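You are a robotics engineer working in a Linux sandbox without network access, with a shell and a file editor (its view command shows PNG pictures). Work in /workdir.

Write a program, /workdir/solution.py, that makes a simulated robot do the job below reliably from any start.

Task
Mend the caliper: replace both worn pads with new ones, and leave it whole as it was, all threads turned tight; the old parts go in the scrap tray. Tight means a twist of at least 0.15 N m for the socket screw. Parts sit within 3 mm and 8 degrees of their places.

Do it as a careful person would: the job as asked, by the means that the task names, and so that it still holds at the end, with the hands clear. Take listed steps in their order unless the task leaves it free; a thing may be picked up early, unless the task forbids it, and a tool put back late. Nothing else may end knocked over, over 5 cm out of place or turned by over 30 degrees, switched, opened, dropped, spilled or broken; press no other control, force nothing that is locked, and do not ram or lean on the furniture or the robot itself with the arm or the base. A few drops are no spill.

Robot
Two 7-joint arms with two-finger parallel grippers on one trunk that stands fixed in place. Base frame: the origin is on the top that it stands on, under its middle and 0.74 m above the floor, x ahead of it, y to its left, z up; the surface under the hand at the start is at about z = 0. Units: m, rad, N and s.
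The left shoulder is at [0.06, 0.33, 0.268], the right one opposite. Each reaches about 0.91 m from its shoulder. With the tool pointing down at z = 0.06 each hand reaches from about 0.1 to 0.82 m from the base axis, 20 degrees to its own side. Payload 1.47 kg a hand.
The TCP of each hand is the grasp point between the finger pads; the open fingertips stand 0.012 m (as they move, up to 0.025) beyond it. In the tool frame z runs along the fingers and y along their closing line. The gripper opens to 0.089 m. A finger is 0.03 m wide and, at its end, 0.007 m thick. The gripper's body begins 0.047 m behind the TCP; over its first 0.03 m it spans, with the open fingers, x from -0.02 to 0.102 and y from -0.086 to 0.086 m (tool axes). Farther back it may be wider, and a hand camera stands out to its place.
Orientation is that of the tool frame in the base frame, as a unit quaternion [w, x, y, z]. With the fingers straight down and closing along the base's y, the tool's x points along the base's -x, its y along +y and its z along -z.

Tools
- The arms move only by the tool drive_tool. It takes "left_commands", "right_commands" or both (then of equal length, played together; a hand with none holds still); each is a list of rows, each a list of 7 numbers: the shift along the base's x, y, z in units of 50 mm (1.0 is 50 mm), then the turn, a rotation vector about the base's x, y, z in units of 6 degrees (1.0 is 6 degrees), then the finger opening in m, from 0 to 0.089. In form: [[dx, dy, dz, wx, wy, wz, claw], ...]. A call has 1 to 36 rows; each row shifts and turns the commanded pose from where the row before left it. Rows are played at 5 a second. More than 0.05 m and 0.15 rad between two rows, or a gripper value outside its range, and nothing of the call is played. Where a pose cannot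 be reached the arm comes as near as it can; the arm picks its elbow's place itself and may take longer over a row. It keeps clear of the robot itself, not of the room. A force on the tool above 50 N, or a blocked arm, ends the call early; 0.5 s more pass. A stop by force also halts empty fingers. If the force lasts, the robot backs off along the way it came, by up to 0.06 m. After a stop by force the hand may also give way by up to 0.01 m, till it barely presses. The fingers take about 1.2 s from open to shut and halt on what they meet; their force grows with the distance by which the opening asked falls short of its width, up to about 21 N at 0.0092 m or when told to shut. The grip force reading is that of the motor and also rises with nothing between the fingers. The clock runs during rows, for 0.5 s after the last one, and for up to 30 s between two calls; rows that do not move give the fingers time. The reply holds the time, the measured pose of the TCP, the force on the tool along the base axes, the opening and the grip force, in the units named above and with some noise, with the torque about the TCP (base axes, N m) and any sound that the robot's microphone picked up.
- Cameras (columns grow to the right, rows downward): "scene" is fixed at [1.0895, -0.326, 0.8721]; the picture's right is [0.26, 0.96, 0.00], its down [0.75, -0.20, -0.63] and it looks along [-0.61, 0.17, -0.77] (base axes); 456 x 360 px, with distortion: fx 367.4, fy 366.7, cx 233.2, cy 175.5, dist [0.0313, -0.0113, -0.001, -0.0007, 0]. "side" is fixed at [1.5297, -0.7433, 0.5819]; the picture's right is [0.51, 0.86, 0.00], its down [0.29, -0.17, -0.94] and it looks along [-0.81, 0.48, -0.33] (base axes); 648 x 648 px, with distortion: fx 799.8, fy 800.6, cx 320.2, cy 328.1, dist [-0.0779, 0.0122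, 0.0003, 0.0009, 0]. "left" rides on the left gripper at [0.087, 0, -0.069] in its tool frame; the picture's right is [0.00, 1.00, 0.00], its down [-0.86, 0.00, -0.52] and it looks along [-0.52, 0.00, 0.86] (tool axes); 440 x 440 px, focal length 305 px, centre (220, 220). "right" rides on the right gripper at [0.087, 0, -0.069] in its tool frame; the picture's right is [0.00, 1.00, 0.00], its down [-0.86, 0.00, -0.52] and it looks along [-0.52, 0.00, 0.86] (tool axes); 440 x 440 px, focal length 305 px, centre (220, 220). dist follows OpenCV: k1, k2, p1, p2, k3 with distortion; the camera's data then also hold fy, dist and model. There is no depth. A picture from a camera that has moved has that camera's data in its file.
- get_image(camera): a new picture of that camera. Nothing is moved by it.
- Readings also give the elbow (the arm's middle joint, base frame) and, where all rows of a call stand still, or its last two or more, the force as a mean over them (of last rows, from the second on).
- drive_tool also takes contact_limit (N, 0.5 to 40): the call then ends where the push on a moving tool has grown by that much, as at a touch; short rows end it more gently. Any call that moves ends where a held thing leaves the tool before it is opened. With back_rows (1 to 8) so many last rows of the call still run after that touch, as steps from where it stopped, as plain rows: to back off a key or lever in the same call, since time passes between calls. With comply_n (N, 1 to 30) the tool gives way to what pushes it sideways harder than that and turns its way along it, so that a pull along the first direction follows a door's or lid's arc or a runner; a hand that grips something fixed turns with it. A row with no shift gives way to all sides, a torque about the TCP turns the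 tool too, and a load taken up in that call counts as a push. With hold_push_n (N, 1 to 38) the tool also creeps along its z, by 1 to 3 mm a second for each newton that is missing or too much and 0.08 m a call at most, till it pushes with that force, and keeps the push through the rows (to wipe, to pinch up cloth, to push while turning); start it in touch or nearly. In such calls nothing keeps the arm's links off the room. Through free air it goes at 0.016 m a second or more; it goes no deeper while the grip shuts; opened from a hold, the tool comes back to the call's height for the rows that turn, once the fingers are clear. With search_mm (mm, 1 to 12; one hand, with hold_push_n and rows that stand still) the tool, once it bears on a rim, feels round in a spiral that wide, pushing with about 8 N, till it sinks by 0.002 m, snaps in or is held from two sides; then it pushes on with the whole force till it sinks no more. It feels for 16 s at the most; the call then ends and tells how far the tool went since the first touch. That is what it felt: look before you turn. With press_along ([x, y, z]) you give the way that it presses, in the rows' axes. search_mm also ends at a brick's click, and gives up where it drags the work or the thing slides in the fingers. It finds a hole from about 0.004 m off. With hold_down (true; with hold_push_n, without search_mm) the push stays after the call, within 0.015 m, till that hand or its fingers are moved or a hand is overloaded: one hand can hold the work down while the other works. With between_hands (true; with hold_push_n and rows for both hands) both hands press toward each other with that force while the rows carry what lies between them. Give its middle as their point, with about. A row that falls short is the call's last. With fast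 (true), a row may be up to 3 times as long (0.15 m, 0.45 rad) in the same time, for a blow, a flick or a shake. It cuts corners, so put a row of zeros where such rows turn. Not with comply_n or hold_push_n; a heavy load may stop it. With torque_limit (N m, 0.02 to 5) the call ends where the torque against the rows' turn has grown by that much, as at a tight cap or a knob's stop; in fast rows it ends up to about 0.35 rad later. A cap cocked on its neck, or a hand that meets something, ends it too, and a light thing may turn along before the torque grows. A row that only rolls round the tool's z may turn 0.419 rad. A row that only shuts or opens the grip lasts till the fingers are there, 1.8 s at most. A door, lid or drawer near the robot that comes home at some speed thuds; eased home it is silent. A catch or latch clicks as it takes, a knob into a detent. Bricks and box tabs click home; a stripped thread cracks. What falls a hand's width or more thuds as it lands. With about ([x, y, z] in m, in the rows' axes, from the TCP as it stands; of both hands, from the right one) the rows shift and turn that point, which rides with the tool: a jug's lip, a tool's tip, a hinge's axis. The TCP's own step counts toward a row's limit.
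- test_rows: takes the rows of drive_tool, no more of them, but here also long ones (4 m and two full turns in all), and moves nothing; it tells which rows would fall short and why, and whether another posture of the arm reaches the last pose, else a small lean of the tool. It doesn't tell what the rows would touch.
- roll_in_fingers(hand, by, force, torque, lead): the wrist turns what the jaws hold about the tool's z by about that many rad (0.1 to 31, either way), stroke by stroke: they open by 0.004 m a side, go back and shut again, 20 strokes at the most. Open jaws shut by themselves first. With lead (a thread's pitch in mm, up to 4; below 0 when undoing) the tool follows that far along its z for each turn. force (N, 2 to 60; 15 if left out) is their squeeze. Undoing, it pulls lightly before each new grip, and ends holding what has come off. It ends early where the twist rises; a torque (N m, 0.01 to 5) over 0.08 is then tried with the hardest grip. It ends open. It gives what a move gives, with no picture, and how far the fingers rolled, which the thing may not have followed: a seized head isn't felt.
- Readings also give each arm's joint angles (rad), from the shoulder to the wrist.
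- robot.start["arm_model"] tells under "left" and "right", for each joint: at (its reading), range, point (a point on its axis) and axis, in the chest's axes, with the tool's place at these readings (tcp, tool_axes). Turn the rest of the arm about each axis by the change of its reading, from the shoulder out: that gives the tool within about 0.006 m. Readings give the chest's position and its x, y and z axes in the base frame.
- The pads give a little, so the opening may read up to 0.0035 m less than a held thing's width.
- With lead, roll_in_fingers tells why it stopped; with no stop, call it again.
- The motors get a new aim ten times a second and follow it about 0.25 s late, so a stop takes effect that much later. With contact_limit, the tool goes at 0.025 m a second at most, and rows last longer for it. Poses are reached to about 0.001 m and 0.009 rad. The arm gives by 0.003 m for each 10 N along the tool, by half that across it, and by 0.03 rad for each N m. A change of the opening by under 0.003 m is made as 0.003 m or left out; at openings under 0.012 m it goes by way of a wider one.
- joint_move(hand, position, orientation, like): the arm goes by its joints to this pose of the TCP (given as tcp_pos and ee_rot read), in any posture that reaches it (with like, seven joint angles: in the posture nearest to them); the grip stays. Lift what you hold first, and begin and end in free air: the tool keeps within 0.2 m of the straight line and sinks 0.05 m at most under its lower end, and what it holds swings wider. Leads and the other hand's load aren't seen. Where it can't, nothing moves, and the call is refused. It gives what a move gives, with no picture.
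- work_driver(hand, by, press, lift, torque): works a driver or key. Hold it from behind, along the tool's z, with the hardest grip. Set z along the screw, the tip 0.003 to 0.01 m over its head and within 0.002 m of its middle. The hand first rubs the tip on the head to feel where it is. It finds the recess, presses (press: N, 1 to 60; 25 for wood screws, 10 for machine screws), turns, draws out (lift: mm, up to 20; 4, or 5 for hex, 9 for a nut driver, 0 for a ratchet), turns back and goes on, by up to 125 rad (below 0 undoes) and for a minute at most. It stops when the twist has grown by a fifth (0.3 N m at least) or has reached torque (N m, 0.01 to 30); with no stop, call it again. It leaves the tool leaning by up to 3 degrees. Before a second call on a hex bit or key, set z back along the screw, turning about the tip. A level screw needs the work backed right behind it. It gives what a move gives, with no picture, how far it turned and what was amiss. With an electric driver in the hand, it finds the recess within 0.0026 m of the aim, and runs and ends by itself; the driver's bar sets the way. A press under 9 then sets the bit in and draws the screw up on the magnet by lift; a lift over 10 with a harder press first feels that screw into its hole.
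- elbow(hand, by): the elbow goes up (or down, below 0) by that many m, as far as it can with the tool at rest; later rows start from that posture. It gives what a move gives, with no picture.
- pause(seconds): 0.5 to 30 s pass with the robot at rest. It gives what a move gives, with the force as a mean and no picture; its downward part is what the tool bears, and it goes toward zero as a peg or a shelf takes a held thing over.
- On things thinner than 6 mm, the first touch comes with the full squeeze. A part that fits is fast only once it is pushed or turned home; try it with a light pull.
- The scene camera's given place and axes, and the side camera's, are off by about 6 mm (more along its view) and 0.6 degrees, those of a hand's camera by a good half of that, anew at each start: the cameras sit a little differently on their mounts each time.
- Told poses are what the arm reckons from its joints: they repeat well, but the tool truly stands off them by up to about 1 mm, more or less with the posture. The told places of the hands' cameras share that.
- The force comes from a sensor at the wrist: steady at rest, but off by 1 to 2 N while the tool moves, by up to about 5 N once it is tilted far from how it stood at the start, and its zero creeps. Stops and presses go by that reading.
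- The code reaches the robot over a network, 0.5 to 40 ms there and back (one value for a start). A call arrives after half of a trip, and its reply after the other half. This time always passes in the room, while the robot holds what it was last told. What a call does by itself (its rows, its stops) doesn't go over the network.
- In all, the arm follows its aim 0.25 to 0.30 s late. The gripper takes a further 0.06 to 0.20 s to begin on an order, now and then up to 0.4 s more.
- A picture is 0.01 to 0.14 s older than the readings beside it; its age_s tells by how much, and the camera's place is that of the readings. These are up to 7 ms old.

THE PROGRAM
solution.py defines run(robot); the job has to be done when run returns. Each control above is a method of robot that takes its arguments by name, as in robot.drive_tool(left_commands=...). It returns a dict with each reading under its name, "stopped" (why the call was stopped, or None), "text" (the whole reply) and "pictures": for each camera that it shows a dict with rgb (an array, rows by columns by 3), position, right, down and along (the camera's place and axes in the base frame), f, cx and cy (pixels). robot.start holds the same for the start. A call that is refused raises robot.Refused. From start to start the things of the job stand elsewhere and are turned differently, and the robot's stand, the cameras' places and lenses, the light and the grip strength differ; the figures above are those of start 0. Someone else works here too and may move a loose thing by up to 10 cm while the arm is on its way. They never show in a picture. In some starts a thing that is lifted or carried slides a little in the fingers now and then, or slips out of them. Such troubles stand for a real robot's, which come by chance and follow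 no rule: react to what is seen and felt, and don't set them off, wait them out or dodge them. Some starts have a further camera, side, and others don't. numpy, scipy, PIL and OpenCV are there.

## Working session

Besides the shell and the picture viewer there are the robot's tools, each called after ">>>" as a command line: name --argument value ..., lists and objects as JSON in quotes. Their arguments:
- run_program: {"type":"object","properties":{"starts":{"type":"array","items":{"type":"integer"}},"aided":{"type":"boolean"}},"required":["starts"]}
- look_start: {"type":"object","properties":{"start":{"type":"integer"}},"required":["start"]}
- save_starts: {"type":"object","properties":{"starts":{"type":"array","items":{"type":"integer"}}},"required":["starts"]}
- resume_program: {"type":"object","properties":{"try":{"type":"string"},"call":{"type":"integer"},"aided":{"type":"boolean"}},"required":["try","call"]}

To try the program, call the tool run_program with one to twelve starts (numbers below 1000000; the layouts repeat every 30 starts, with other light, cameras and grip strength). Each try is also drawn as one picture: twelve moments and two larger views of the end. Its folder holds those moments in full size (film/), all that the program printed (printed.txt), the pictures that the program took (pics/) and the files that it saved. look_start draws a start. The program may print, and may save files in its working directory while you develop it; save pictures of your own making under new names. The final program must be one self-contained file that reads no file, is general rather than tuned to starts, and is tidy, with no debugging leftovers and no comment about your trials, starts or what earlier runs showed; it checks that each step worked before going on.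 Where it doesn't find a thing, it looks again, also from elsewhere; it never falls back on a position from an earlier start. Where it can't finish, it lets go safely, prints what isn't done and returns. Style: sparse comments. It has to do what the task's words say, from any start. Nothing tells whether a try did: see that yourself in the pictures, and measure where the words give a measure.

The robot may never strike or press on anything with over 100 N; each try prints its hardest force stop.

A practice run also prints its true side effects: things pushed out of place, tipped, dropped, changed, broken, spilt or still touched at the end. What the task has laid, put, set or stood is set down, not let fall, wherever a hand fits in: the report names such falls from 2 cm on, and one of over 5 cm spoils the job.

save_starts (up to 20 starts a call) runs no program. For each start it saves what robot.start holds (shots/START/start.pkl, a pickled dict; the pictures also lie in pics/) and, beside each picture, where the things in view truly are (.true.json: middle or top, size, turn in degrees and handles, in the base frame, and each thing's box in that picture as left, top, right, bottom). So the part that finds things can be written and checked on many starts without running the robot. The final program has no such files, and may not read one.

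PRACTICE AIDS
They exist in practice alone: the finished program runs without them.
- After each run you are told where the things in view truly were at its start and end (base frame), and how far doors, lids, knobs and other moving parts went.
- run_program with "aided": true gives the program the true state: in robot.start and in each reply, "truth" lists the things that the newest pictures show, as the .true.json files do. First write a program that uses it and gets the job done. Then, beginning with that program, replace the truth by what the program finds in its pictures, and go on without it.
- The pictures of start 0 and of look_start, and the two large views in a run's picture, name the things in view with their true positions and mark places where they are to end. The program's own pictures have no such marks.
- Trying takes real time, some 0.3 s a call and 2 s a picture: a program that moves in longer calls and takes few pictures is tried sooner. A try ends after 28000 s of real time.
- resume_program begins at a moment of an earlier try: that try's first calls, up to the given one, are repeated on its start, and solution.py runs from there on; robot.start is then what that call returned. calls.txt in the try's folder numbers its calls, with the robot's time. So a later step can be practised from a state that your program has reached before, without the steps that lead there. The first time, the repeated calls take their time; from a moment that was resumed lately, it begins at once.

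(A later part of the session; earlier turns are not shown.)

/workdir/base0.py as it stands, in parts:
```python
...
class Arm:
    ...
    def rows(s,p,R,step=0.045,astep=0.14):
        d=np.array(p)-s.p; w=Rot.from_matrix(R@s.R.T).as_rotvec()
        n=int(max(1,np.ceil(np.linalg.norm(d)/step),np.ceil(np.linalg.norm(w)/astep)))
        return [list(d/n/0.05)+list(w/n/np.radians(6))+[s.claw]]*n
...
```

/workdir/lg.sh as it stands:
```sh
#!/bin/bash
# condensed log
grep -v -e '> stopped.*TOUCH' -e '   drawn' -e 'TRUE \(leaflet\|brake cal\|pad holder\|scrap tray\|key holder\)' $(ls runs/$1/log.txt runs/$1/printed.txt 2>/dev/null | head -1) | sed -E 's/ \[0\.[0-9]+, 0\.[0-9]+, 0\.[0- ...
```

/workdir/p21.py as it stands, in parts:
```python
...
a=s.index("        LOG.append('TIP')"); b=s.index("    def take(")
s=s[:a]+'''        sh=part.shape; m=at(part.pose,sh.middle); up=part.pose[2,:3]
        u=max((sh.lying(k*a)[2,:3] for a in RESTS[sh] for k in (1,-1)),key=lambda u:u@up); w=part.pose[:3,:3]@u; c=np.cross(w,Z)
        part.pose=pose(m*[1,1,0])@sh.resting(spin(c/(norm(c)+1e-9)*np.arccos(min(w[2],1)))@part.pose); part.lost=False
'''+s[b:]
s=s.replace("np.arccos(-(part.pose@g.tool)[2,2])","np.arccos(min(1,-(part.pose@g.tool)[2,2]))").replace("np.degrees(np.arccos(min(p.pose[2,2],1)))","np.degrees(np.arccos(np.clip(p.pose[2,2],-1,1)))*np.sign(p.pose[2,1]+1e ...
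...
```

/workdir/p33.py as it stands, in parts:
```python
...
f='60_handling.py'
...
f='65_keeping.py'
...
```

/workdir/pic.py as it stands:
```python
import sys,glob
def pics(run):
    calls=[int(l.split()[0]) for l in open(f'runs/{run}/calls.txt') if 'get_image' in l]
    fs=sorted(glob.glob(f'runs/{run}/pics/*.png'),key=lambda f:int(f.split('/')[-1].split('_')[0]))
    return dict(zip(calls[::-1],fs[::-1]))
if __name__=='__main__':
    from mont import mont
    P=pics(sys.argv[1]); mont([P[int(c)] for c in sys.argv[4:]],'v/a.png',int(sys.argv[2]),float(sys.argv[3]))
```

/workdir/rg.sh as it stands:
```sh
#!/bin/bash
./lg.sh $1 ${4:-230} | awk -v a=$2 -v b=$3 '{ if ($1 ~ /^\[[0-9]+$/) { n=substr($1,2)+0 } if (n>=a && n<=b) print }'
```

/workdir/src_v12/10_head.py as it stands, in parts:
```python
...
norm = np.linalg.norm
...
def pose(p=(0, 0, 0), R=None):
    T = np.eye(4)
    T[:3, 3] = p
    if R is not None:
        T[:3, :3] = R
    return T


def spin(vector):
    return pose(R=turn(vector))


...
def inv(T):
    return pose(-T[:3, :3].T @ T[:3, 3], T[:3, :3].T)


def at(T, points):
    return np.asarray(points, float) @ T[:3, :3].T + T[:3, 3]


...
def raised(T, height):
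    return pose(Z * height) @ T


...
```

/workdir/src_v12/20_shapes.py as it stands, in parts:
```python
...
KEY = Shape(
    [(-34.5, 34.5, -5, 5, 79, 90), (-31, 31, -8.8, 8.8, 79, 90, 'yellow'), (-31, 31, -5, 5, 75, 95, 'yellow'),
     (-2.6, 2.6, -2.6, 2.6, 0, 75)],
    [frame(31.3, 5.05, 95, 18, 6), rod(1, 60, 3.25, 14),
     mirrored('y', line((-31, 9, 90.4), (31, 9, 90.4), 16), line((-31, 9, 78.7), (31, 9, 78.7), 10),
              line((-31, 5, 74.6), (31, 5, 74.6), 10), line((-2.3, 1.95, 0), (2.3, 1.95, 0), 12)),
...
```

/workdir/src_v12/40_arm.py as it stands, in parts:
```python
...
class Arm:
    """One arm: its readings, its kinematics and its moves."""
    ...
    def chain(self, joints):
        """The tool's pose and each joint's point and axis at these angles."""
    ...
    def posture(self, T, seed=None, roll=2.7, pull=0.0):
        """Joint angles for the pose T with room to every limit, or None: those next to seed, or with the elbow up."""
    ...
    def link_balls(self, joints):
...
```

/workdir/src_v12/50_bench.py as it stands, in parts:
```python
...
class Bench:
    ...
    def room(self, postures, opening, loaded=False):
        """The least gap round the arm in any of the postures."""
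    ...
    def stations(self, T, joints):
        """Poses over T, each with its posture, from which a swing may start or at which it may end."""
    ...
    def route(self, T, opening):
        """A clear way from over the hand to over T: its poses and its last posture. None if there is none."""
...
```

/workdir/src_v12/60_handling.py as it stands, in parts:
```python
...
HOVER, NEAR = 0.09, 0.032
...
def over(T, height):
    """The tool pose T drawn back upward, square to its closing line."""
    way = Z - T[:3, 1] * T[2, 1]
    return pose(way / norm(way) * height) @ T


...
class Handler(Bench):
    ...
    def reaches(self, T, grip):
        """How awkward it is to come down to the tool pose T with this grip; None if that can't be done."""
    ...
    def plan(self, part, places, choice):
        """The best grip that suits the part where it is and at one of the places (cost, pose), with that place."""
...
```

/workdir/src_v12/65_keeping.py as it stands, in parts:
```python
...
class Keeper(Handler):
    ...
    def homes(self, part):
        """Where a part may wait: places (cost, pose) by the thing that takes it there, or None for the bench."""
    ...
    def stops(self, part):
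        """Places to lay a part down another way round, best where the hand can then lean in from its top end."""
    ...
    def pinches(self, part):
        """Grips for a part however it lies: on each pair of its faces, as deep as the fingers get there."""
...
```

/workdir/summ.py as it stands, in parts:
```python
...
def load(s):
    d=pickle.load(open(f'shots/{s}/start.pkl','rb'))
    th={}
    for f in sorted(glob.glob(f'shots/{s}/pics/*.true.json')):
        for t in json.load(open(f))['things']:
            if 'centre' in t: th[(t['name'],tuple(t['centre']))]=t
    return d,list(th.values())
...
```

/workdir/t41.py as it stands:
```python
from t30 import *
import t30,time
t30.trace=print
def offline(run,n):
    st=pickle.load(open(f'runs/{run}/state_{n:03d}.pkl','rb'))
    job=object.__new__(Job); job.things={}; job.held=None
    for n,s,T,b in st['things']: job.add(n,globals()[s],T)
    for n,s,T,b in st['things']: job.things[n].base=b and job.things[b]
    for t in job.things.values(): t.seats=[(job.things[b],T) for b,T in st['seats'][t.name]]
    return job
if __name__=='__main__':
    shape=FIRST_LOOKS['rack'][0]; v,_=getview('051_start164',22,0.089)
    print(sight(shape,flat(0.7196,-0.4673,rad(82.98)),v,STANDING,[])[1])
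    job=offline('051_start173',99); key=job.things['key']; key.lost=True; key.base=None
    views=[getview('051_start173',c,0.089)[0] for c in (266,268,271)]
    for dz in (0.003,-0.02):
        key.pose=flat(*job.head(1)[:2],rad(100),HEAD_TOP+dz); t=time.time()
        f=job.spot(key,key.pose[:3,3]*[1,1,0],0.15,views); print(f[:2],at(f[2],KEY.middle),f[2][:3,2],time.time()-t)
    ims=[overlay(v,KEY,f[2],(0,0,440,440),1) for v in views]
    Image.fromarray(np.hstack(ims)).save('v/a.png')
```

```bash
cd /workdir && cat src/40_arm.py
```

```text
# ---------------------------------------------------------------- the arm

class Trouble(Exception):
    """A step did not work."""


class Stuck(Trouble):
    """A part does not come out of its place."""


class Unturned(Trouble):
    """A screw does not follow the key."""


OPEN = 0.089
BENCH = box(-500, 1500, -1200, 1200, -100, 0)
TRUNK = [box(-55, 55, -55, 55, 0, 150), box(-70, 25, -25, 25, 150, 500), box(-140, 0, -25, 25, 500, 1000)]
ARM_BASES = [box(-10, 130, 260, 400, 0, 330), box(-10, 130, -400, -260, 0, 330)]
OTHER_ARM = {'right': box(-40, 200, 240, 900, 0, 750), 'left': box(-40, 200, -900, -240, 0, 750)}


def tip_at(opening):
    """How far the fingertips stand beyond the TCP."""
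    return np.interp(opening, (0.025, 0.04, 0.06, 0.075, 0.089), (0.0253, 0.0243, 0.0214, 0.0177, 0.0125))


@cache
def hand_balls(opening):
    """Balls that fill the fingers, the gripper's body and the camera, in the tool frame."""
    side, tip = opening / 2 / MM, tip_at(opening) / MM
    finger = [(x, side + 3.3, tip - up, 3.2) for x in (-11.7, -6, 0, 6, 11.7) for up in (3.2, 8, 13)]
    finger += [(x, side + 6, tip - up, 6) for x in (-9, 0, 9) for up in (21, 29, 37)]
    finger += [(x, side + y, tip - up, r) for x in (-6, 6) for y, up, r in ((10, 46, 10), (17, 54, 10), (24, 62, 11))]
    finger += [(0, side / 2 + 32, -60, 20), (0, 25, -85, 32)]
    body = [(-8, 0, -64, 15), (10, 0, -64, 15), (28, 0, -64, 15),
            (0, 0, -125, 52), (0, 0, -175, 47), (83, 0, -82, 30), (60, 0, -110, 28)]
    return np.array(finger + [(x, -y, z, r) for x, y, z, r in finger] + body) * MM


def finger_boxes(opening):
    side, tip = opening / 2 / MM, tip_at(opening) / MM
    blocks = twinned('y', (-17, 17, side - 1.5, side + 9, tip - 45, tip + 1.5),
                     (-17, 17, side, side + 14, tip - 45, tip - 13), (-18, 18, side - 6, side + 40, -80, tip - 37))
    return [box(*b) for b in blocks]


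def balls_at(T, balls):
    return np.c_[at(T, balls[:, :3]), balls[:, 3]]


class Arm:
    """One arm: its readings, its kinematics and its moves."""

    def __init__(self, robot, side):
        self.robot, self.side = robot, side
        model = robot.start['arm_model'][side]
        chest = pose(robot.start['chest position'], np.transpose(robot.start['chest axes']))
        self.zero, self.limits = np.array(model['at']), np.array(model['range'])
        self.points, self.axes = at(chest, model['point']), np.array(model['axis']) @ chest[:3, :3].T
        self.axes /= norm(self.axes, axis=1, keepdims=True)
        self.shoulder = self.points[1]
        self.mount = np.eye(4)
        self.note(robot.start)
        self.home, self.aim, self.claw = self.pose, self.pose, OPEN

    def note(self, reply):
        def reading(name):
            return np.array(reply[f'{self.side}_{name}'], float)

        self.pose = pose(reading('tcp_pos'), Rotation.from_quat(np.roll(reading('ee_rot'), -1)).as_matrix())
        self.joints, self.opening = reading('joint angles'), float(reading('opening'))
        self.force = reading('mean force' if f'{self.side}_mean force' in reply else 'wrist_force')
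        self.moment = reading('moment')
        self.stopped = reply['stopped']
        return reply

    def chain(self, joints):
        """The tool's pose and each joint's point and axis at these angles."""
        T, points, axes = np.eye(4), [], []
        for point, axis, angle in zip(self.points, self.axes, joints - self.zero):
            points.append(T[:3, :3] @ point + T[:3, 3])
            axes.append(T[:3, :3] @ axis)
            R = turn(axis * angle)
            T = T @ pose(point - R @ point, R)
        return T @ self.home, np.array(points), np.array(axes)

    def posture(self, T, seed=None, roll=2.7, pull=0.0):
        """Joint angles for the pose T with room to every limit, or None: those next to seed, or with the elbow up."""
        wrist = at(T, -0.247 * Z) - self.shoulder
        if norm(wrist) > 0.73:
            return None
        if seed is None:
            heading = np.arctan2(wrist[1], wrist[0]) * self.axes[0, 2]
            for bend in (0.8, -0.9):
                seed = np.array([heading, 2 * norm(wrist) - 0.8, 0, 3.4 - 2.8 * norm(wrist), 0, bend, 0])
                own, _, axes = self.chain(seed)
                seed[6] = yaw_of(inv(own) @ T) * (axes[6] @ own[:3, 2])
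                joints = self.posture(T, seed, roll, 0.01)
                if joints is not None:
                    break
            return joints
        joints = np.array(seed, float)
        for _ in range(30):
            own, points, axes = self.chain(joints)
            miss = gap_between(own, T) * [1, 1, 1, 0.3, 0.3, 0.3]
            J = np.vstack([np.cross(axes, own[:3, 3] - points).T, 0.3 * axes.T, pull * np.eye(7)[2]])
            step = np.linalg.solve(J.T @ J + 1e-5 * np.eye(7), J.T @ np.r_[miss, -pull * joints[2]])
            joints += step / max(1, norm(step) / 0.5)
            if norm(step) < 0.005:
                break
        joints[6] = wrap(joints[6])
        lo, hi = self.limits.T + [[0.06], [-0.06]]
        good = norm(miss) < 0.002 and (joints > lo).all() and (joints < hi).all()
        return joints if good and abs(joints[6]) < roll and joints[3] > 0.7 else None

    def link_balls(self, joints):
        tool, points, axes = self.chain(joints)
        wrist, flange = points[4], at(tool, -0.247 * Z)
        root = wrist - axes[4] * (axes[4] @ (wrist - points[3]))
        bracket = self.shoulder - np.sign(self.shoulder[1]) * axes[1] * 0.085
        out = (points[2] - self.shoulder) * 0.42
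        way = [bracket, bracket + out, self.shoulder + out, points[2], points[3], root, wrist, flange]
        radii = (0.05, 0.05, 0.051, 0.078, 0.07, 0.058, 0.066)
        return tool, np.array([np.r_[a + (b - a) * k / 4, r] for a, b, r in zip(way, way[1:], radii) for k in range(5)])

    def jump(self, T, joints):
        """Goes by the joints to the pose T in the given posture."""
        middle = (self.joints + joints) / 2
        if norm(self.chain(middle)[0][:3, 3] - (self.pose + T)[:3, 3] / 2) > 0.17:
            self.jump(self.chain(middle)[0], middle)
            if self.stopped:
                return
        quaternion = np.roll(Rotation.from_matrix(T[:3, :3]).as_quat(), 1)
        try:
            self.note(self.robot.joint_move(hand=self.side, position=T[:3, 3].tolist(),
                                            orientation=quaternion.tolist(), like=list(map(float, joints))))
            self.aim = self.pose if self.stopped else T
        except self.robot.Refused:
            self.follow([self.chain(between)[0] for between in np.linspace(self.joints, joints, 12)[1:-1]] + [T])

    def follow(self, poses):
        self.play([step for A, B in zip([self.aim] + poses, poses) for step in self.leg(A, B)])

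    def play(self, steps, **options):
        """Plays steps, each a pose and an opening. True if nothing stopped them."""
        for first in range(0, len(steps), 36):
            poses, claws = zip(*steps[first:first + 36])
            rows = [(gap_between(A, B) / np.repeat([0.05, rad(6)], 3)).tolist() + [float(claw)]
                    for A, B, claw in zip((self.aim,) + poses, poses, claws)]
            self.note(self.robot.drive_tool(**{f'{self.side}_commands': rows}, **options))
            self.aim, self.claw = poses[-1], claws[-1]
            if self.stopped:
                self.aim = self.pose
                return False
        return True

    def leg(self, A, B, step=0.035, claw=None):
        """Steps on the straight way from A to B."""
        gap = gap_between(A, B)
        count = int(np.ceil(max(norm(gap[:3]) / step, norm(gap[3:]) / 0.14, 1e-6) - 1e-9))
        return [(nudged(A, gap * k / count), self.claw if claw is None else claw) for k in range(1, count + 1)]

    def roll(self, A, angle, step=0.4):
        """Steps that turn A about the upright through its TCP."""
        count = int(np.ceil(abs(angle) / step))
        return [(nudged(A, np.r_[0, 0, 0, 0, 0, angle * k / count]), self.claw) for k in range(1, count + 1)]

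    def move(self, T, step=0.035, claw=None, **options):
        return self.play(self.leg(self.aim, T, step, claw), **options)

    def grip(self, claw):
        return self.play([(self.aim, claw)] * 2)

    def rest(self):
        return self.play([(self.aim, self.claw)] * 3)

    def settle(self, T, point, within):
        """Trims the arm's pose until a point that rides with the tool is where T puts it."""
        for _ in range(4):
            miss = at(T, point) - at(self.pose, point)
            if norm(miss[:2]) < within or norm(miss) > 0.006:
                break
            trace('  settle', miss * 1000)
            self.aim = pose(at(self.pose, point) - at(self.aim, point)) @ self.aim
            self.play([(T, self.claw)] * 2)

    def view(self):
        picture = self.robot.get_image(camera=self.side)['pictures'][self.side]
        return View(picture, self.mount, placed(self.pose, finger_boxes(self.opening)))
```

```bash
cd /workdir && awk '$1>=501 && $1<=519' runs/075_start238/calls.txt | cut -c1-420; python3 - <<'E'
import pickle,numpy as np
st=pickle.load(open('/workdir/runs/075_start238/state_021.pkl','rb')) if 0 else None
import glob
st=pickle.load(open(sorted(glob.glob('/workdir/runs/075_start238/state_*.pkl'))[-1],'rb'))
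print(st['n'],st['start']['arm_model']['left']['range'])
E
ls runs/075_start238/film; cat t44.py | head -40
```

```text
501 944.4 s get_image
502 952.0 s drive_tool
503 953.9 s joint_move
504 955.8 s joint_move
505 958.5 s drive_tool
506 958.5 s get_image
507 959.4 s drive_tool
508 959.4 s get_image
509 960.4 s drive_tool
510 962.6 s drive_tool
511 964.5 s drive_tool
512 965.3 s drive_tool
513 966.2 s drive_tool
514 975.1 s drive_tool
515 977.4 s drive_tool
516 986.4 s drive_tool
517 988.5 s drive_tool
518 998.0 s drive_tool
519 998.0 s get_image
467 [[-3.05433, 3.05433], [-2.02458, 2.05949], [-3.05433, 3.05433], [-0.05236, 3.15905], [-3.05433, 3.05433], [-1.65806, 3.10669], [-3.05433, 3.05433]]
00_0s.png
01_29s.png
02_72s.png
03_122s.png
04_193s.png
05_274s.png
06_353s.png
07_491s.png
08_680s.png
09_840s.png
10_986s.png
11_1053s.png
from t41 import *
np.set_printoptions(precision=3,suppress=True,linewidth=200)
ims=[]
for run,calls,c in (('063_start191',(394,396,398),(0.55,-0.16,0)),('063_start191',(456,458,460),(0.55,-0.16,0)),('061_start191',(394,396,398),(0.6,-0.2,0)),('061_start191',(406,408,410),(0.6,-0.38,0))):
    job=offline('061_start191',380); p=job.things['new pad 2']; p.lost=True; p.base=None
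    views=[getview(run,k,0.089)[0] for k in calls]
    it=iter(views); job.look=lambda *a: next(it)
    job.survey(np.array(c),0.3)
    p.pose=flat(c[0],c[1],rad(-45),0.11); t=time.time()
    f=job.spot(p,np.array(c),0.15,views); print(f[:2],at(f[2],p.shape.middle),f[2][:3,2],time.time()-t)
```

View /workdir/runs/075_start238/film.png

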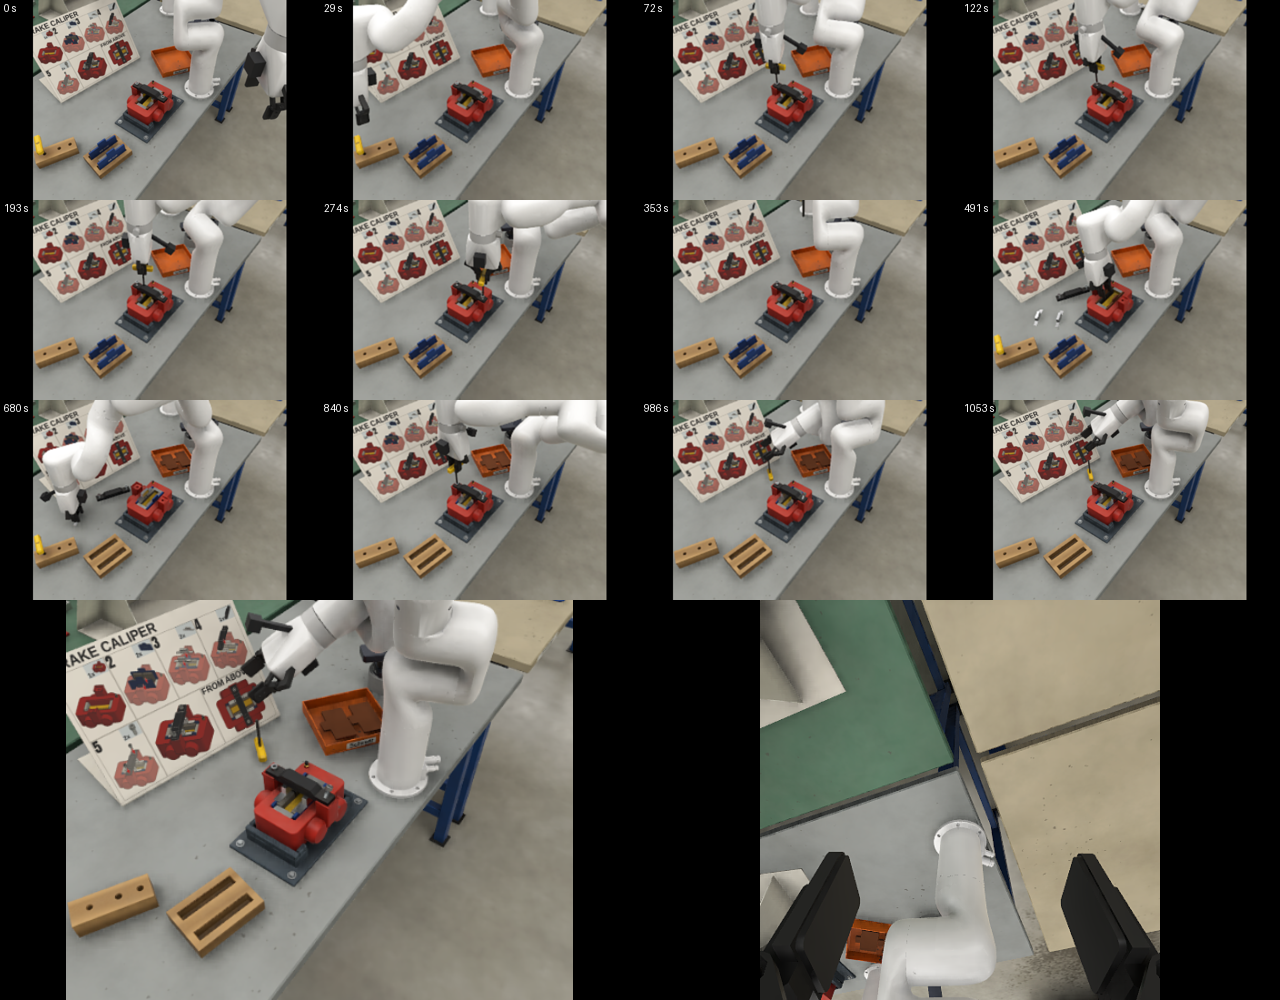

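```bash
cd /workdir && cat > off.py <<'E'
from t41 import *
import t30
t30.trace=lambda *a:None
np.set_printoptions(precision=2,suppress=True,linewidth=200)
def full(run,n):
    job=offline(run,n); st=pickle.load(open(f'runs/{run}/state_{n:03d}.pkl','rb'))
    s=pickle.load(open(sorted(glob.glob('shots/*/start.pkl'))[0],'rb')); s=dict(s); s['arm_model']=st['start']['arm_model']
    class R: start=s; Refused=Exception
    job.robot=R; job.arms=[Arm(R,k) for k in ('left','right')]; a=job.arm=[a for a in job.arms if a.side==st['side']][0]
    a.mount,a.home,a.claw,a.aim=st['mount'],st['home'],st['claw'],st['aim']; a.pose=a.aim; a.joints=a.posture(a.aim,roll=3); job.strays=set(); job.hold=job.grasp=None
    return job
E
cat > t50.py <<'E'
from off import *
job=full('075_start238',467); key=job.things['key']; key.base=None
R=np.array([[0.08,-1,0],[-1,-0.08,0],[0,0,-1.]]).T; R=R/norm(R,axis=0)
key.pose=pose((0.345,0.2015,0.0479),R)@pose(-KEY.middle)
G=job.pinches(key); rows=[]
for g in G:
    T=key.pose@g.tool; e=job.reaches(T,g)
    if e is not None:
        lo=job.arm.posture(T); hi=job.arm.posture(over(T,HOVER),lo); w=at(T,-0.247*Z)-job.arm.shoulder
        rows.append((round(g.cost+e,2),round(e,2),g.width,T[:3,2],lo,hi,round(norm(w[:2]),3)))
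for r in sorted(rows,key=lambda r:r[0])[::6][:25]: print(*r)
g,p=job.plan(key,sum(job.homes(key).values(),job.stops(key)),G); T=key.pose@g.tool; lo=job.arm.posture(T)
print(g.cost,job.reaches(T,g),T[:3,2],lo,job.arm.posture(over(T,HOVER),lo),at(T,-0.247*Z)-job.arm.shoulder)
print(job.arm.link_balls(lo)[1][::5]); print(job.arm.chain(lo)[1])
E
python3 t50.py
```

```text
0.77 0.09 0.07 [-0.26 -0.02 -0.97] [0.35 0.12 0.   2.57 0.17 0.7  0.29] [ 0.36 -0.13 -0.02  2.51  0.12  1.    0.34] 0.38
1.37 0.4 0.018000000000000002 [ 0.02 -0.26 -0.97] [ 0.36 -0.09 -0.    2.86  0.75  0.35  1.3 ] [ 0.26 -0.45  0.01  2.84  0.39  0.7   1.62] 0.284
1.59 0.4 0.018000000000000002 [ 0.02 -0.26 -0.97] [ 0.35 -0.09 -0.    2.87  0.76  0.35  1.28] [ 0.24 -0.45  0.01  2.84  0.39  0.7   1.6 ] 0.283
1.69 0.09 0.07 [-0.26 -0.02 -0.97] [0.35 0.13 0.   2.54 0.16 0.71 0.29] [ 0.35 -0.11 -0.02  2.49  0.12  1.01  0.34] 0.386
1.82 0.91 0.018000000000000002 [ 0.04 -0.5  -0.87] [ 0.2  -0.05 -0.    2.83  1.21  0.54  0.74] [ 0.13 -0.43 -0.01  2.86  0.78  0.76  1.18] 0.275
1.96 0.76 0.07 [ 0.26  0.02 -0.97] [ 0.3  -0.08  0.    2.93 -1.09  0.11 -1.68] [ 0.61 -0.56 -0.14  2.97 -0.43  0.54 -2.23] 0.247
2.06 0.87 0.018000000000000002 [ 0.05 -0.67 -0.74] [ 0.01  0.03 -0.    2.8   1.31  0.76 -2.68] [-0.02 -0.35 -0.03  2.85  0.99  0.91 -2.28] 0.276
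2.15 0.74 0.07 [ 0.26  0.02 -0.97] [ 0.31 -0.09  0.    2.94 -1.06  0.11 -1.71] [ 0.62 -0.57 -0.14  2.97 -0.42  0.55 -2.23] 0.246
2.28 1.47 0.07 [ 0.67  0.05 -0.74] [ 1.08  0.44  0.    3.04  0.89 -0.91  0.39] [ 1.19 -0.09  0.02  2.98  1.57 -0.7  -0.38] 0.184
2.36 0.76 0.07 [ 0.26  0.02 -0.97] [ 0.31 -0.1   0.    2.94 -1.08  0.11 -1.69] [ 0.63 -0.57 -0.15  2.98 -0.43  0.55 -2.22] 0.245
2.48 1.6 0.07 [ 0.81  0.06 -0.59] [ 1.21  0.75  0.    2.98  0.99 -1.2   0.61] [ 1.27  0.17  0.06  3.07  1.33 -0.97  0.12] 0.165
2.56 0.42 0.006 [ 0.  0. -1.] [ 0.41 -0.15  0.    2.78  0.    0.51 -2.65] [ 0.41 -0.41 -0.    2.69  0.    0.86 -2.65] 0.319
2.64 0.49 0.006 [ 0.  0. -1.] [ 0.44 -0.19  0.    2.82  0.    0.51 -2.63] [ 0.44 -0.46  0.    2.72  0.    0.88 -2.63] 0.307
2.72 0.09 0.006 [-0.26 -0.02 -0.97] [ 0.37 -0.05  0.    2.62  0.16  0.82  0.33] [ 0.37 -0.26 -0.01  2.52  0.12  1.12  0.37] 0.362
2.76 0.45 0.006 [-0.5  -0.04 -0.87] [ 0.29  0.22 -0.    2.32  0.2   1.1   0.23] [ 0.28  0.04 -0.01  2.25  0.18  1.35  0.27] 0.439
2.87 1.59 0.07 [ 0.81  0.06 -0.59] [ 1.19  0.72  0.    2.99  0.98 -1.19  0.58] [ 1.25  0.14  0.06  3.07  1.34 -0.96  0.08] 0.167
2.94 1.52 0.07 [ 0.67  0.05 -0.74] [ 1.13  0.44  0.    3.05  0.92 -0.91  0.42] [ 1.23 -0.09  0.02  2.99  1.61 -0.71 -0.37] 0.179
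2.99 0.18 0.006 [ 0.  0. -1.] [ 0.44 -0.21 -0.    2.83 -0.    0.52  0.52] [ 0.44 -0.48  0.    2.73 -0.    0.89  0.52] 0.303
3.03 0.5 0.006 [ 0.26  0.02 -0.97] [ 0.41 -0.28  0.    2.98 -0.53  0.24  0.99] [ 0.58 -0.63 -0.09  2.9  -0.31  0.68  0.8 ] 0.254
3.09 0.49 0.006 [ 0.  0. -1.] [ 0.44 -0.2   0.    2.82  0.    0.52 -2.63] [ 0.44 -0.46  0.    2.72  0.    0.89 -2.63] 0.307
3.17 0.09 0.006 [-0.26 -0.02 -0.97] [0.34 0.04 0.   2.53 0.14 0.82 0.31] [ 0.34 -0.17 -0.01  2.44  0.11  1.11  0.35] 0.387
3.2 0.39 0.006 [ 0.  0. -1.] [ 0.41 -0.15  0.    2.77  0.    0.52 -2.66] [ 0.41 -0.4  -0.    2.67  0.    0.87 -2.65] 0.322
3.25 0.81 0.006 [ 0.26  0.02 -0.97] [ 0.41 -0.28  0.    3.   -0.58  0.22 -2.09] [ 0.61 -0.66 -0.11  2.93 -0.34  0.68 -2.29] 0.247
3.32 0.09 0.006 [-0.26 -0.02 -0.97] [ 0.36 -0.12  0.    2.57  0.14  0.93  0.34] [ 0.35 -0.29 -0.    2.44  0.11  1.23  0.38] 0.368
3.37 0.38 0.006 [ 0.  0. -1.] [ 0.4  -0.14  0.    2.76  0.    0.52 -2.66] [ 0.4  -0.39 -0.    2.66  0.    0.87 -2.66] 0.325
0.42974333882308136 1.581165522279076 [ 0.81  0.06 -0.59] [ 1.19  0.76  0.    2.98  0.97 -1.21  0.61] [ 1.25  0.19  0.06  3.07  1.31 -0.98  0.14] [ 0.08 -0.14 -0.1 ]
[[-0.02  0.3   0.27  0.05]
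 [ 0.01  0.22  0.36  0.05]
 [ 0.09  0.25  0.36  0.05]
 [ 0.13  0.14  0.48  0.08]
 [ 0.15  0.11  0.44  0.07]
 [ 0.17  0.05  0.4   0.06]
 [ 0.1   0.23  0.12  0.07]]
[[0.06 0.33 0.27]
 [0.06 0.33 0.27]
 [0.13 0.14 0.48]
 [0.15 0.11 0.44]
 [0.1  0.23 0.12]
 [0.1  0.23 0.12]
 [0.22 0.19 0.11]]
```

```bash
cd /workdir && ./rg.sh 075_start299 458 495 | grep -v '^ ' | head -50; echo; ./rg.sh 075_start254 584 700 200 | grep -v -e '^ ' -e settle| head -90
```

```text
[460 915s] travel True 16
[461 915s] <drive_tool> stopped in row 1 (right hand): the held thing left the tool; the comma
[461 915s] TROUBLE the spring 2 has slipped out of the fingers
[463 920s] travel False 2
[465 921s] travel False 2
[467 924s] travel False 2
[469 927s] spot spring 2 [(0.0, 0.0), (0.81, 0.51), (0.53, 0.39), (1.33, 0.75), (0.63, 0.48), (0.77, 0.45), (0.77, 0.52), (0.7, 0.55), (1.27, 0.84), (0.77, 0.54)]
[469 927s] travel False 2
[471 930s] travel False 2
[473 933s] travel False 2
[475 936s] spot spring 2 [(0.0, 0.0), (0.84, 0.44), (0.42, 0.29), (1.43, 0.69), (0.65, 0.31), (0.35, 0.22), (1.28, 0.76)]
[475 936s] hunt spring 2 1.4285 0.6867 None [ 0.6982 -0.3895 0.0069] [[-0.06, 1.0, 0.0], [0.0, -0.0, 1.0], [1.0, 0.06, -0.0]]
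[475 936s] take spring 2 0.08 [ 0. -0.97 -0.26] [0.4585 0.1019 0.0144]
[475 936s] travel False 2
[477 943s] locate spring 2 0.6484 [ 0. 0.3 0.1 -0.1 -0.4 1.7]
[479 944s] locate spring 2 0.7079 [ 0.5 -0.2 -0.1 0.2 0.7 4.3]
[479 944s] settle [ 0.881 -0.1407 0.3887]
[480 946s] settle [-0.3605 -0.6815 -0.2011]
[483 950s] gripped 0.08 [-0.2 -0.5 0.4 1.4 -1.2 0.9] [ 0.27 0.03 -0.4 ]
[486 953s] gauge wide 0 0.6753 0.8701 [ 1.2 0.1 0.5 -10. 60. 5.3]
[486 953s] gauge spring 2 0.8701 [ -1.2 -0. 0.5 5.7 -60.5 5.4] 0.08
[486 953s] SLID
[486 953s] set_down there is no clear way for the arm
[487 958s] <drive_tool> right hand out of reach, approached as far as the arm can: row 12 (row 12: the arm is stretched; short by 0.005 m and 0.0 rad)
[487 958s] TROUBLE there is no room to set the spring 2 down
[488 958s] <drive_tool> right hand out of reach, approached as far as the arm can: row 1 (row 1: the arm is stretched; short by 0.003 m and 0.0 rad)
[488 958s] set_down there is no clear way for the arm
[488 958s] TROUBLE there is no room to set the spring 2 down
[489 961s] <drive_tool> right hand out of reach, approached as far as the arm can: row 2 (row 2: the arm is stretched; short by 0.011 m and 0.0 rad)
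[489 961s] set_down there is no clear way for the arm
[489 961s] TROUBLE there is no room to set the spring 2 down
[489 961s] set_down there is no clear way for the arm
[489 961s] TROUBLE there is no room to set the spring 2 down
[489 961s] set_down there is no clear way for the arm
[489 961s] TROUBLE there is no room to set the spring 2 down
[489 961s] Traceback (most recent call last):
<run_path>.Trouble: there is no room to set the spring 2 down


[585 1115s] <drive_tool> heard: thud
[585 1115s] travel True 16
[586 1115s] <drive_tool> stopped in row 1 (right hand): the held thing left the tool; the comma
[586 1115s] TROUBLE the spring 1 has slipped out of the fingers
[588 1120s] travel False 1
[590 1121s] travel False 2
[592 1124s] travel False 2
[594 1129s] spot spring 1 [(0.0, 0.0), (1.08, 0.59), (0.48, 0.37), (0.95, 0.51), (0.55, 0.43), (1.5, 0.84), (0.66, 0.49), (0.67, 0.42)]
[594 1129s] travel False 2
[596 1132s] travel False 2
[599 1136s] travel False 2
[602 1140s] spot spring 1 [(0.0, 0.0), (1.09, 0.53), (0.9, 0.4), (1.51, 0.77), (1.04, 0.67), (1.36, 0.8)]
[602 1140s] hunt spring 1 1.506 0.7725 None [ 0.5255 -0.2935 0.0094] [[0.03, -1.0, -0.0], [-1.0, -0.03, 0.0], [-0.0, 0.0, -1.0]]
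[602 1140s] take spring 1 0.08 [ 0. -0. 1.] [0.4767 0.0858 0.0123]
[602 1140s] travel False 2
[604 1147s] locate spring 1 0.8551 [ 0.4 0.2 0.3 0.1 -0.5 1.5]
[606 1148s] locate spring 1 0.7794 [ 0.2 -0.2 -0. -0. -0.7 -6.5]
[609 1153s] gripped 0.0797 [0.7 0.1 0.6 0.1 3.1 0.7] [-0.67 0.63 0.44]
[612 1156s] gauge spring 1 0.6964 [-0. 0. 0.4 6.3 1.5 -3.2] 0.08
[612 1156s] travel True 16
[615 1165s] gauge spring 1 0.6071 [ 0.3 0. -0.9 0.1 14.3 -0.2] 0.0797
[621 1175s] lowered spring 1 0.0002 T [-0.3 -0.1 1. ] [ 0.7 0.5 0.2 -0. 0.5 0.1]
[624 1179s] travel False 2
[626 1180s] travel False 2
[628 1183s] travel False 2
[630 1186s] spot spring 1 [(0.0, 0.0), (0.82, 0.52), (0.97, 0.67), (1.39, 0.79), (0.11, 0.15), (0.63, 0.36), (0.73, 0.53), (0.66, 0.52)]
[630 1186s] travel False 2
[632 1189s] travel False 2
[634 1192s] travel False 2
[636 1196s] spot spring 1 [(0.0, 0.0), (0.8, 0.42), (1.42, 0.72), (0.65, 0.33)]
[636 1196s] hunt spring 1 1.4205 0.724 None [0.4802 0.0816 0.0066] [[0.84, 0.54, -0.0], [0.0, -0.0, 1.0], [0.54, -0.84, -0.0]]
[636 1196s] take spring 1 0.035 [-0. -0.74 0.67] [0.3897 0.1194 0.0066]
[636 1196s] travel False 2
[639 1202s] locate spring 1 0.7429 [0.2 0. 0. 0.7 0.3 4.8]
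[641 1203s] locate spring 1 0.5333 [-0.2 -0. 0. 0.6 0.4 -5.6]
[641 1203s] searched spring 1 0.5574 [ -0.1 0. 0. 0.6 0.4 -40.1]
[644 1208s] gripped 0.0355 [-0.5 0.4 1.2 -0.1 1.6 1.7] [-0.37 -0.1 2.31]
[647 1211s] gauge wide 0 0.5484 0.8205 [ 0.4 0.7 -1.8 81.8 47.6 13.2]
[647 1211s] gauge spring 1 0.8205 [ 0.4 -0.7 -1.8 -0.9 -94.6 13.6] 0.0355
[647 1211s] SLID
[648 1215s] travel True 2
[650 1226s] <drive_tool> the right forearm leant on something, up to 12 N
[651 1228s] TROUBLE ARM PRESS hardest press of base, trunk or arm so far: 59 N
[651 1228s] <drive_tool> the right forearm leant on something, up to 60 N | stopped in row 4 (right hand): the arm was blocked (forearm on something outside); the commanded pose is now the measured on
[651 1228s] set_down the arm was stopped: stopped in row 4 (right hand): the arm was blocked (forearm on something outside); the commanded pose is now the measured one
[652 1229s] TROUBLE there is no room to set the spring 1 down
[653 1232s] travel True 2
[654 1234s] <joint_move> the right forearm leant on something, up to 21 N
[655 1234s] gauge wide 0 0.5128 0.7333 [ 0.1 0.8 3.1 -5.1 -10.6 12.4]
[655 1234s] gauge wide 1 0.7333 0.7667 [ 0.1 0.8 3. -3.1 -6.7 12.7]
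[655 1234s] gauge wide -7 0.7667 0.8148 [ 0.4 0.5 4.9 -71. -129.9 5.3]
[655 1234s] gauge spring 1 0.8148 [ 0.1 0.6 4.9 0.6 -148. 4.8] 0.0355
[655 1234s] SLID
[655 1234s] set_down there is no room to set the spring 1 down as it is held
[657 1241s] travel True 2
[660 1250s] gauge wide 6 0.5926 0.6875 [ 0.3 -1.5 -2.8 -99.3 -62.1 -11. ]
[660 1250s] gauge spring 1 0.6875 [ -1.4 0.5 -2.8 -1.7 117.1 -10.7] 0.0355
[660 1250s] SLID
[661 1254s] travel True 16
[665 1260s] gauge wide 0 0.75 0.8387 [ 0. 1. -0.7 -10.7 -6.3 7.6]
[665 1260s] gauge spring 1 0.8387 [ 0.8 -0.5 -0.7 0.2 12.5 7.6] 0.0355
[670 1269s] lowered spring 1 -0.0003 T [-0.8 -0.2 1.2] [ 0. 0.8 -0.3 -0.1 -0.8 -4.7]
[673 1273s] travel False 2
[675 1275s] travel False 2
[677 1278s] travel False 2
[679 1280s] spot spring 1 [(0.0, 0.0), (0.79, 0.5), (0.99, 0.72), (1.38, 0.79), (0.26, 0.3), (0.67, 0.39), (0.76, 0.57)]
[679 1280s] travel False 1
[681 1284s] travel False 2
[683 1287s] travel False 2
[685 1290s] spot spring 1 [(0.0, 0.0), (0.6, 0.29), (0.4, 0.3), (1.37, 0.7), (0.3, 0.26), (0.62, 0.3), (0.34, 0.26), (0.29, 0.24), (0.14, 0.17)]
[685 1290s] hunt spring 1 1.3733 0.6979 None [0.5011 0.08 0.0065] [[0.84, 0.55, 0.0], [0.0, -0.0, 1.0], [0.55, -0.84, -0.0]]
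[685 1290s] take spring 1 0.035 [-0. -1. 0.] [0.4482 0.1638 0.0066]
[685 1290s] travel False 2
[688 1299s] locate spring 1 0.8143 [-0.2 0.3 0.2 0.3 0.3 -1.9]
[690 1300s] locate spring 1 0.7536 [ -0.1 0.4 0.3 0.7 0.6 -11.5]
[694 1306s] gripped 0.0355 [ 0.1 -0.1 -0.2 1.8 0.4 -2. ] [-1.17 0.24 0.77]
[697 1309s] gauge wide 0 0.5283 0.6792 [ 0. 0.3 -0.5 35.1 17.7 -6.9]
[697 1309s] gauge spring 1 0.6792 [-0.3 0.2 -0.5 3.8 39.1 -6.9] 0.0355
[697 1309s] SLID
[697 1309s] travel True 1
[699 1312s] gauge spring 1 0.7273 [-0.4 0.1 0.2 -7.2 20.6 6.3] 0.0355
```

```bash
cd /workdir && awk '$1>=646 && $1<=656' runs/075_start254/calls.txt; grep -il refus runs/07*/calls.txt runs/07*/log.txt | head; grep -h "leant" runs/0[567]*/log.txt | sed -E 's/^\[[0-9]+ [0-9]+s\] +//' | cut -c1-80 | sort | uniq -c | sort -rn | head; grep -l leant runs/0[567]*/log.txt; grep -c "out of reach" runs/0[67]*/log.txt | grep -v ':0'
cat > t51.py <<'E'
from off import *
import glob
n=max(int(f[-7:-4]) for f in glob.glob('runs/075_start299/state_*.pkl'))
job=full('075_start299',n); p=job.things['spring 2']; p.base=None
R=np.array([[-0.06,1,0],[0,0,1.],[1,0.06,0]]).T; R=R/norm(R,axis=0)
p.pose=pose((0.6982,-0.3895,0.0069),R)@pose(-p.shape.middle)
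G=job.pinches(p); t=time.time()
g,pl=job.plan(p,sum(job.homes(p).values(),job.stops(p)),G); T=p.pose@g.tool; lo=job.arm.posture(T)
print(time.time()-t,g.cost,job.reaches(T,g),T[:3,2],lo,pl[:3,3],pl[:3,2],(pl@g.tool)[:3,2],job.arm.posture(pl@g.tool))
a=job.arm; a.pose=a.aim=raised(T,0.052); a.joints=a.posture(a.aim,lo); a.opening=0.08; print(a.joints)
job.held,job.hold,job.grasp=p,inv(g.tool)@pose(g.point)@spin(X*-0.06)@pose(-g.point),g
for sign in (1,-1):
  job.hold=inv(g.tool)@pose(g.point)@spin(X*sign*0.06)@pose(-g.point)
  pl=job.plan(p,job.stops(p),[g._replace(tool=inv(job.hold))])[1]; T=raised(pl@inv(job.hold),0.032); goal=a.posture(T,roll=2.9)
  print(pl[:3,3],T[:3,2],goal,job.room([goal],0.08),job.route(T,0.08) is not None,[ (s[0],round(job.room([s[2]],0.08),3)) for s in job.stations(T,goal)],[s[0] for s in job.stations(a.aim,a.joints)])
E
python3 t51.py
```

```text
646 1211.2 s drive_tool
647 1211.2 s get_image
648 1215.2 s drive_tool
649 1223.0 s drive_tool
650 1225.5 s drive_tool
651 1227.5 s drive_tool
652 1229.3 s drive_tool
653 1231.5 s drive_tool
654 1234.5 s joint_move
655 1234.6 s get_image
656 1238.1 s drive_tool
      2 <drive_tool> the right forearm leant on something, up to 31 N
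      1 <joint_move> the right forearm leant on something, up to 21 N
      1 <drive_tool> the right forearm leant on something, up to 60 N | stopped in row 4
      1 <drive_tool> the right forearm leant on something, up to 36 N | hardest press of
      1 <drive_tool> the right forearm leant on something, up to 35 N | hardest press of
      1 <drive_tool> the right forearm leant on something, up to 33 N | hardest press of
      1 <drive_tool> the right forearm leant on something, up to 30 N
      1 <drive_tool> the right forearm leant on something, up to 12 N
      1 <drive_tool> right hand out of reach, approached as far as the arm can: row 4 (r
runs/051_start179/log.txt
runs/053_start179/log.txt
runs/059_start173/log.txt
runs/075_start254/log.txt
runs/065_start207/log.txt:1
runs/067_start210/log.txt:1
runs/075_start237/log.txt:1
runs/075_start238/log.txt:8
runs/075_start299/log.txt:3
3.6934709548950195 1.1285398163397449 0.20143262148975313 [-0.26 -0.02 -0.97] [-0.08  1.09 -0.    0.94 -0.04  1.38 -0.13] [0.46 0.1  0.01] [ 0.17 -0.26  0.95] [ 0.46 -0.7  -0.54] [ 1.15  1.16 -0.    1.03 -0.79  1.62  2.38]
[-0.08  1.02  0.    0.9  -0.04  1.48 -0.13]
[0.46 0.1  0.01] [ 0.48 -0.73 -0.49] [ 1.17  1.14 -0.    1.   -0.82  1.71  2.35] 0.03352271881672452 True [(0, np.float64(0.034)), (0.04, np.float64(0.036)), (0.08, np.float64(0.033)), (0.13, np.float64(0.03)), (0.2, np.float64(0.023)), (0.29, np.float64(0.001))] [0, 0.04, 0.08, 0.13, 0.2, 0.29]
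[0.46 0.14 0.01] [ 0.67  0.44 -0.59] [ 0.9   0.51 -0.    2.04 -2.45  0.41  2.69] -0.033812966800314856 False [(0, np.float64(-0.034)), (0.04, np.float64(-0.026)), (0.08, np.float64(-0.001)), (0.13, np.float64(0.005)), (0.2, np.float64(0.028)), (0.29, np.float64(0.101))] [0, 0.04, 0.08, 0.13, 0.2, 0.29]
```

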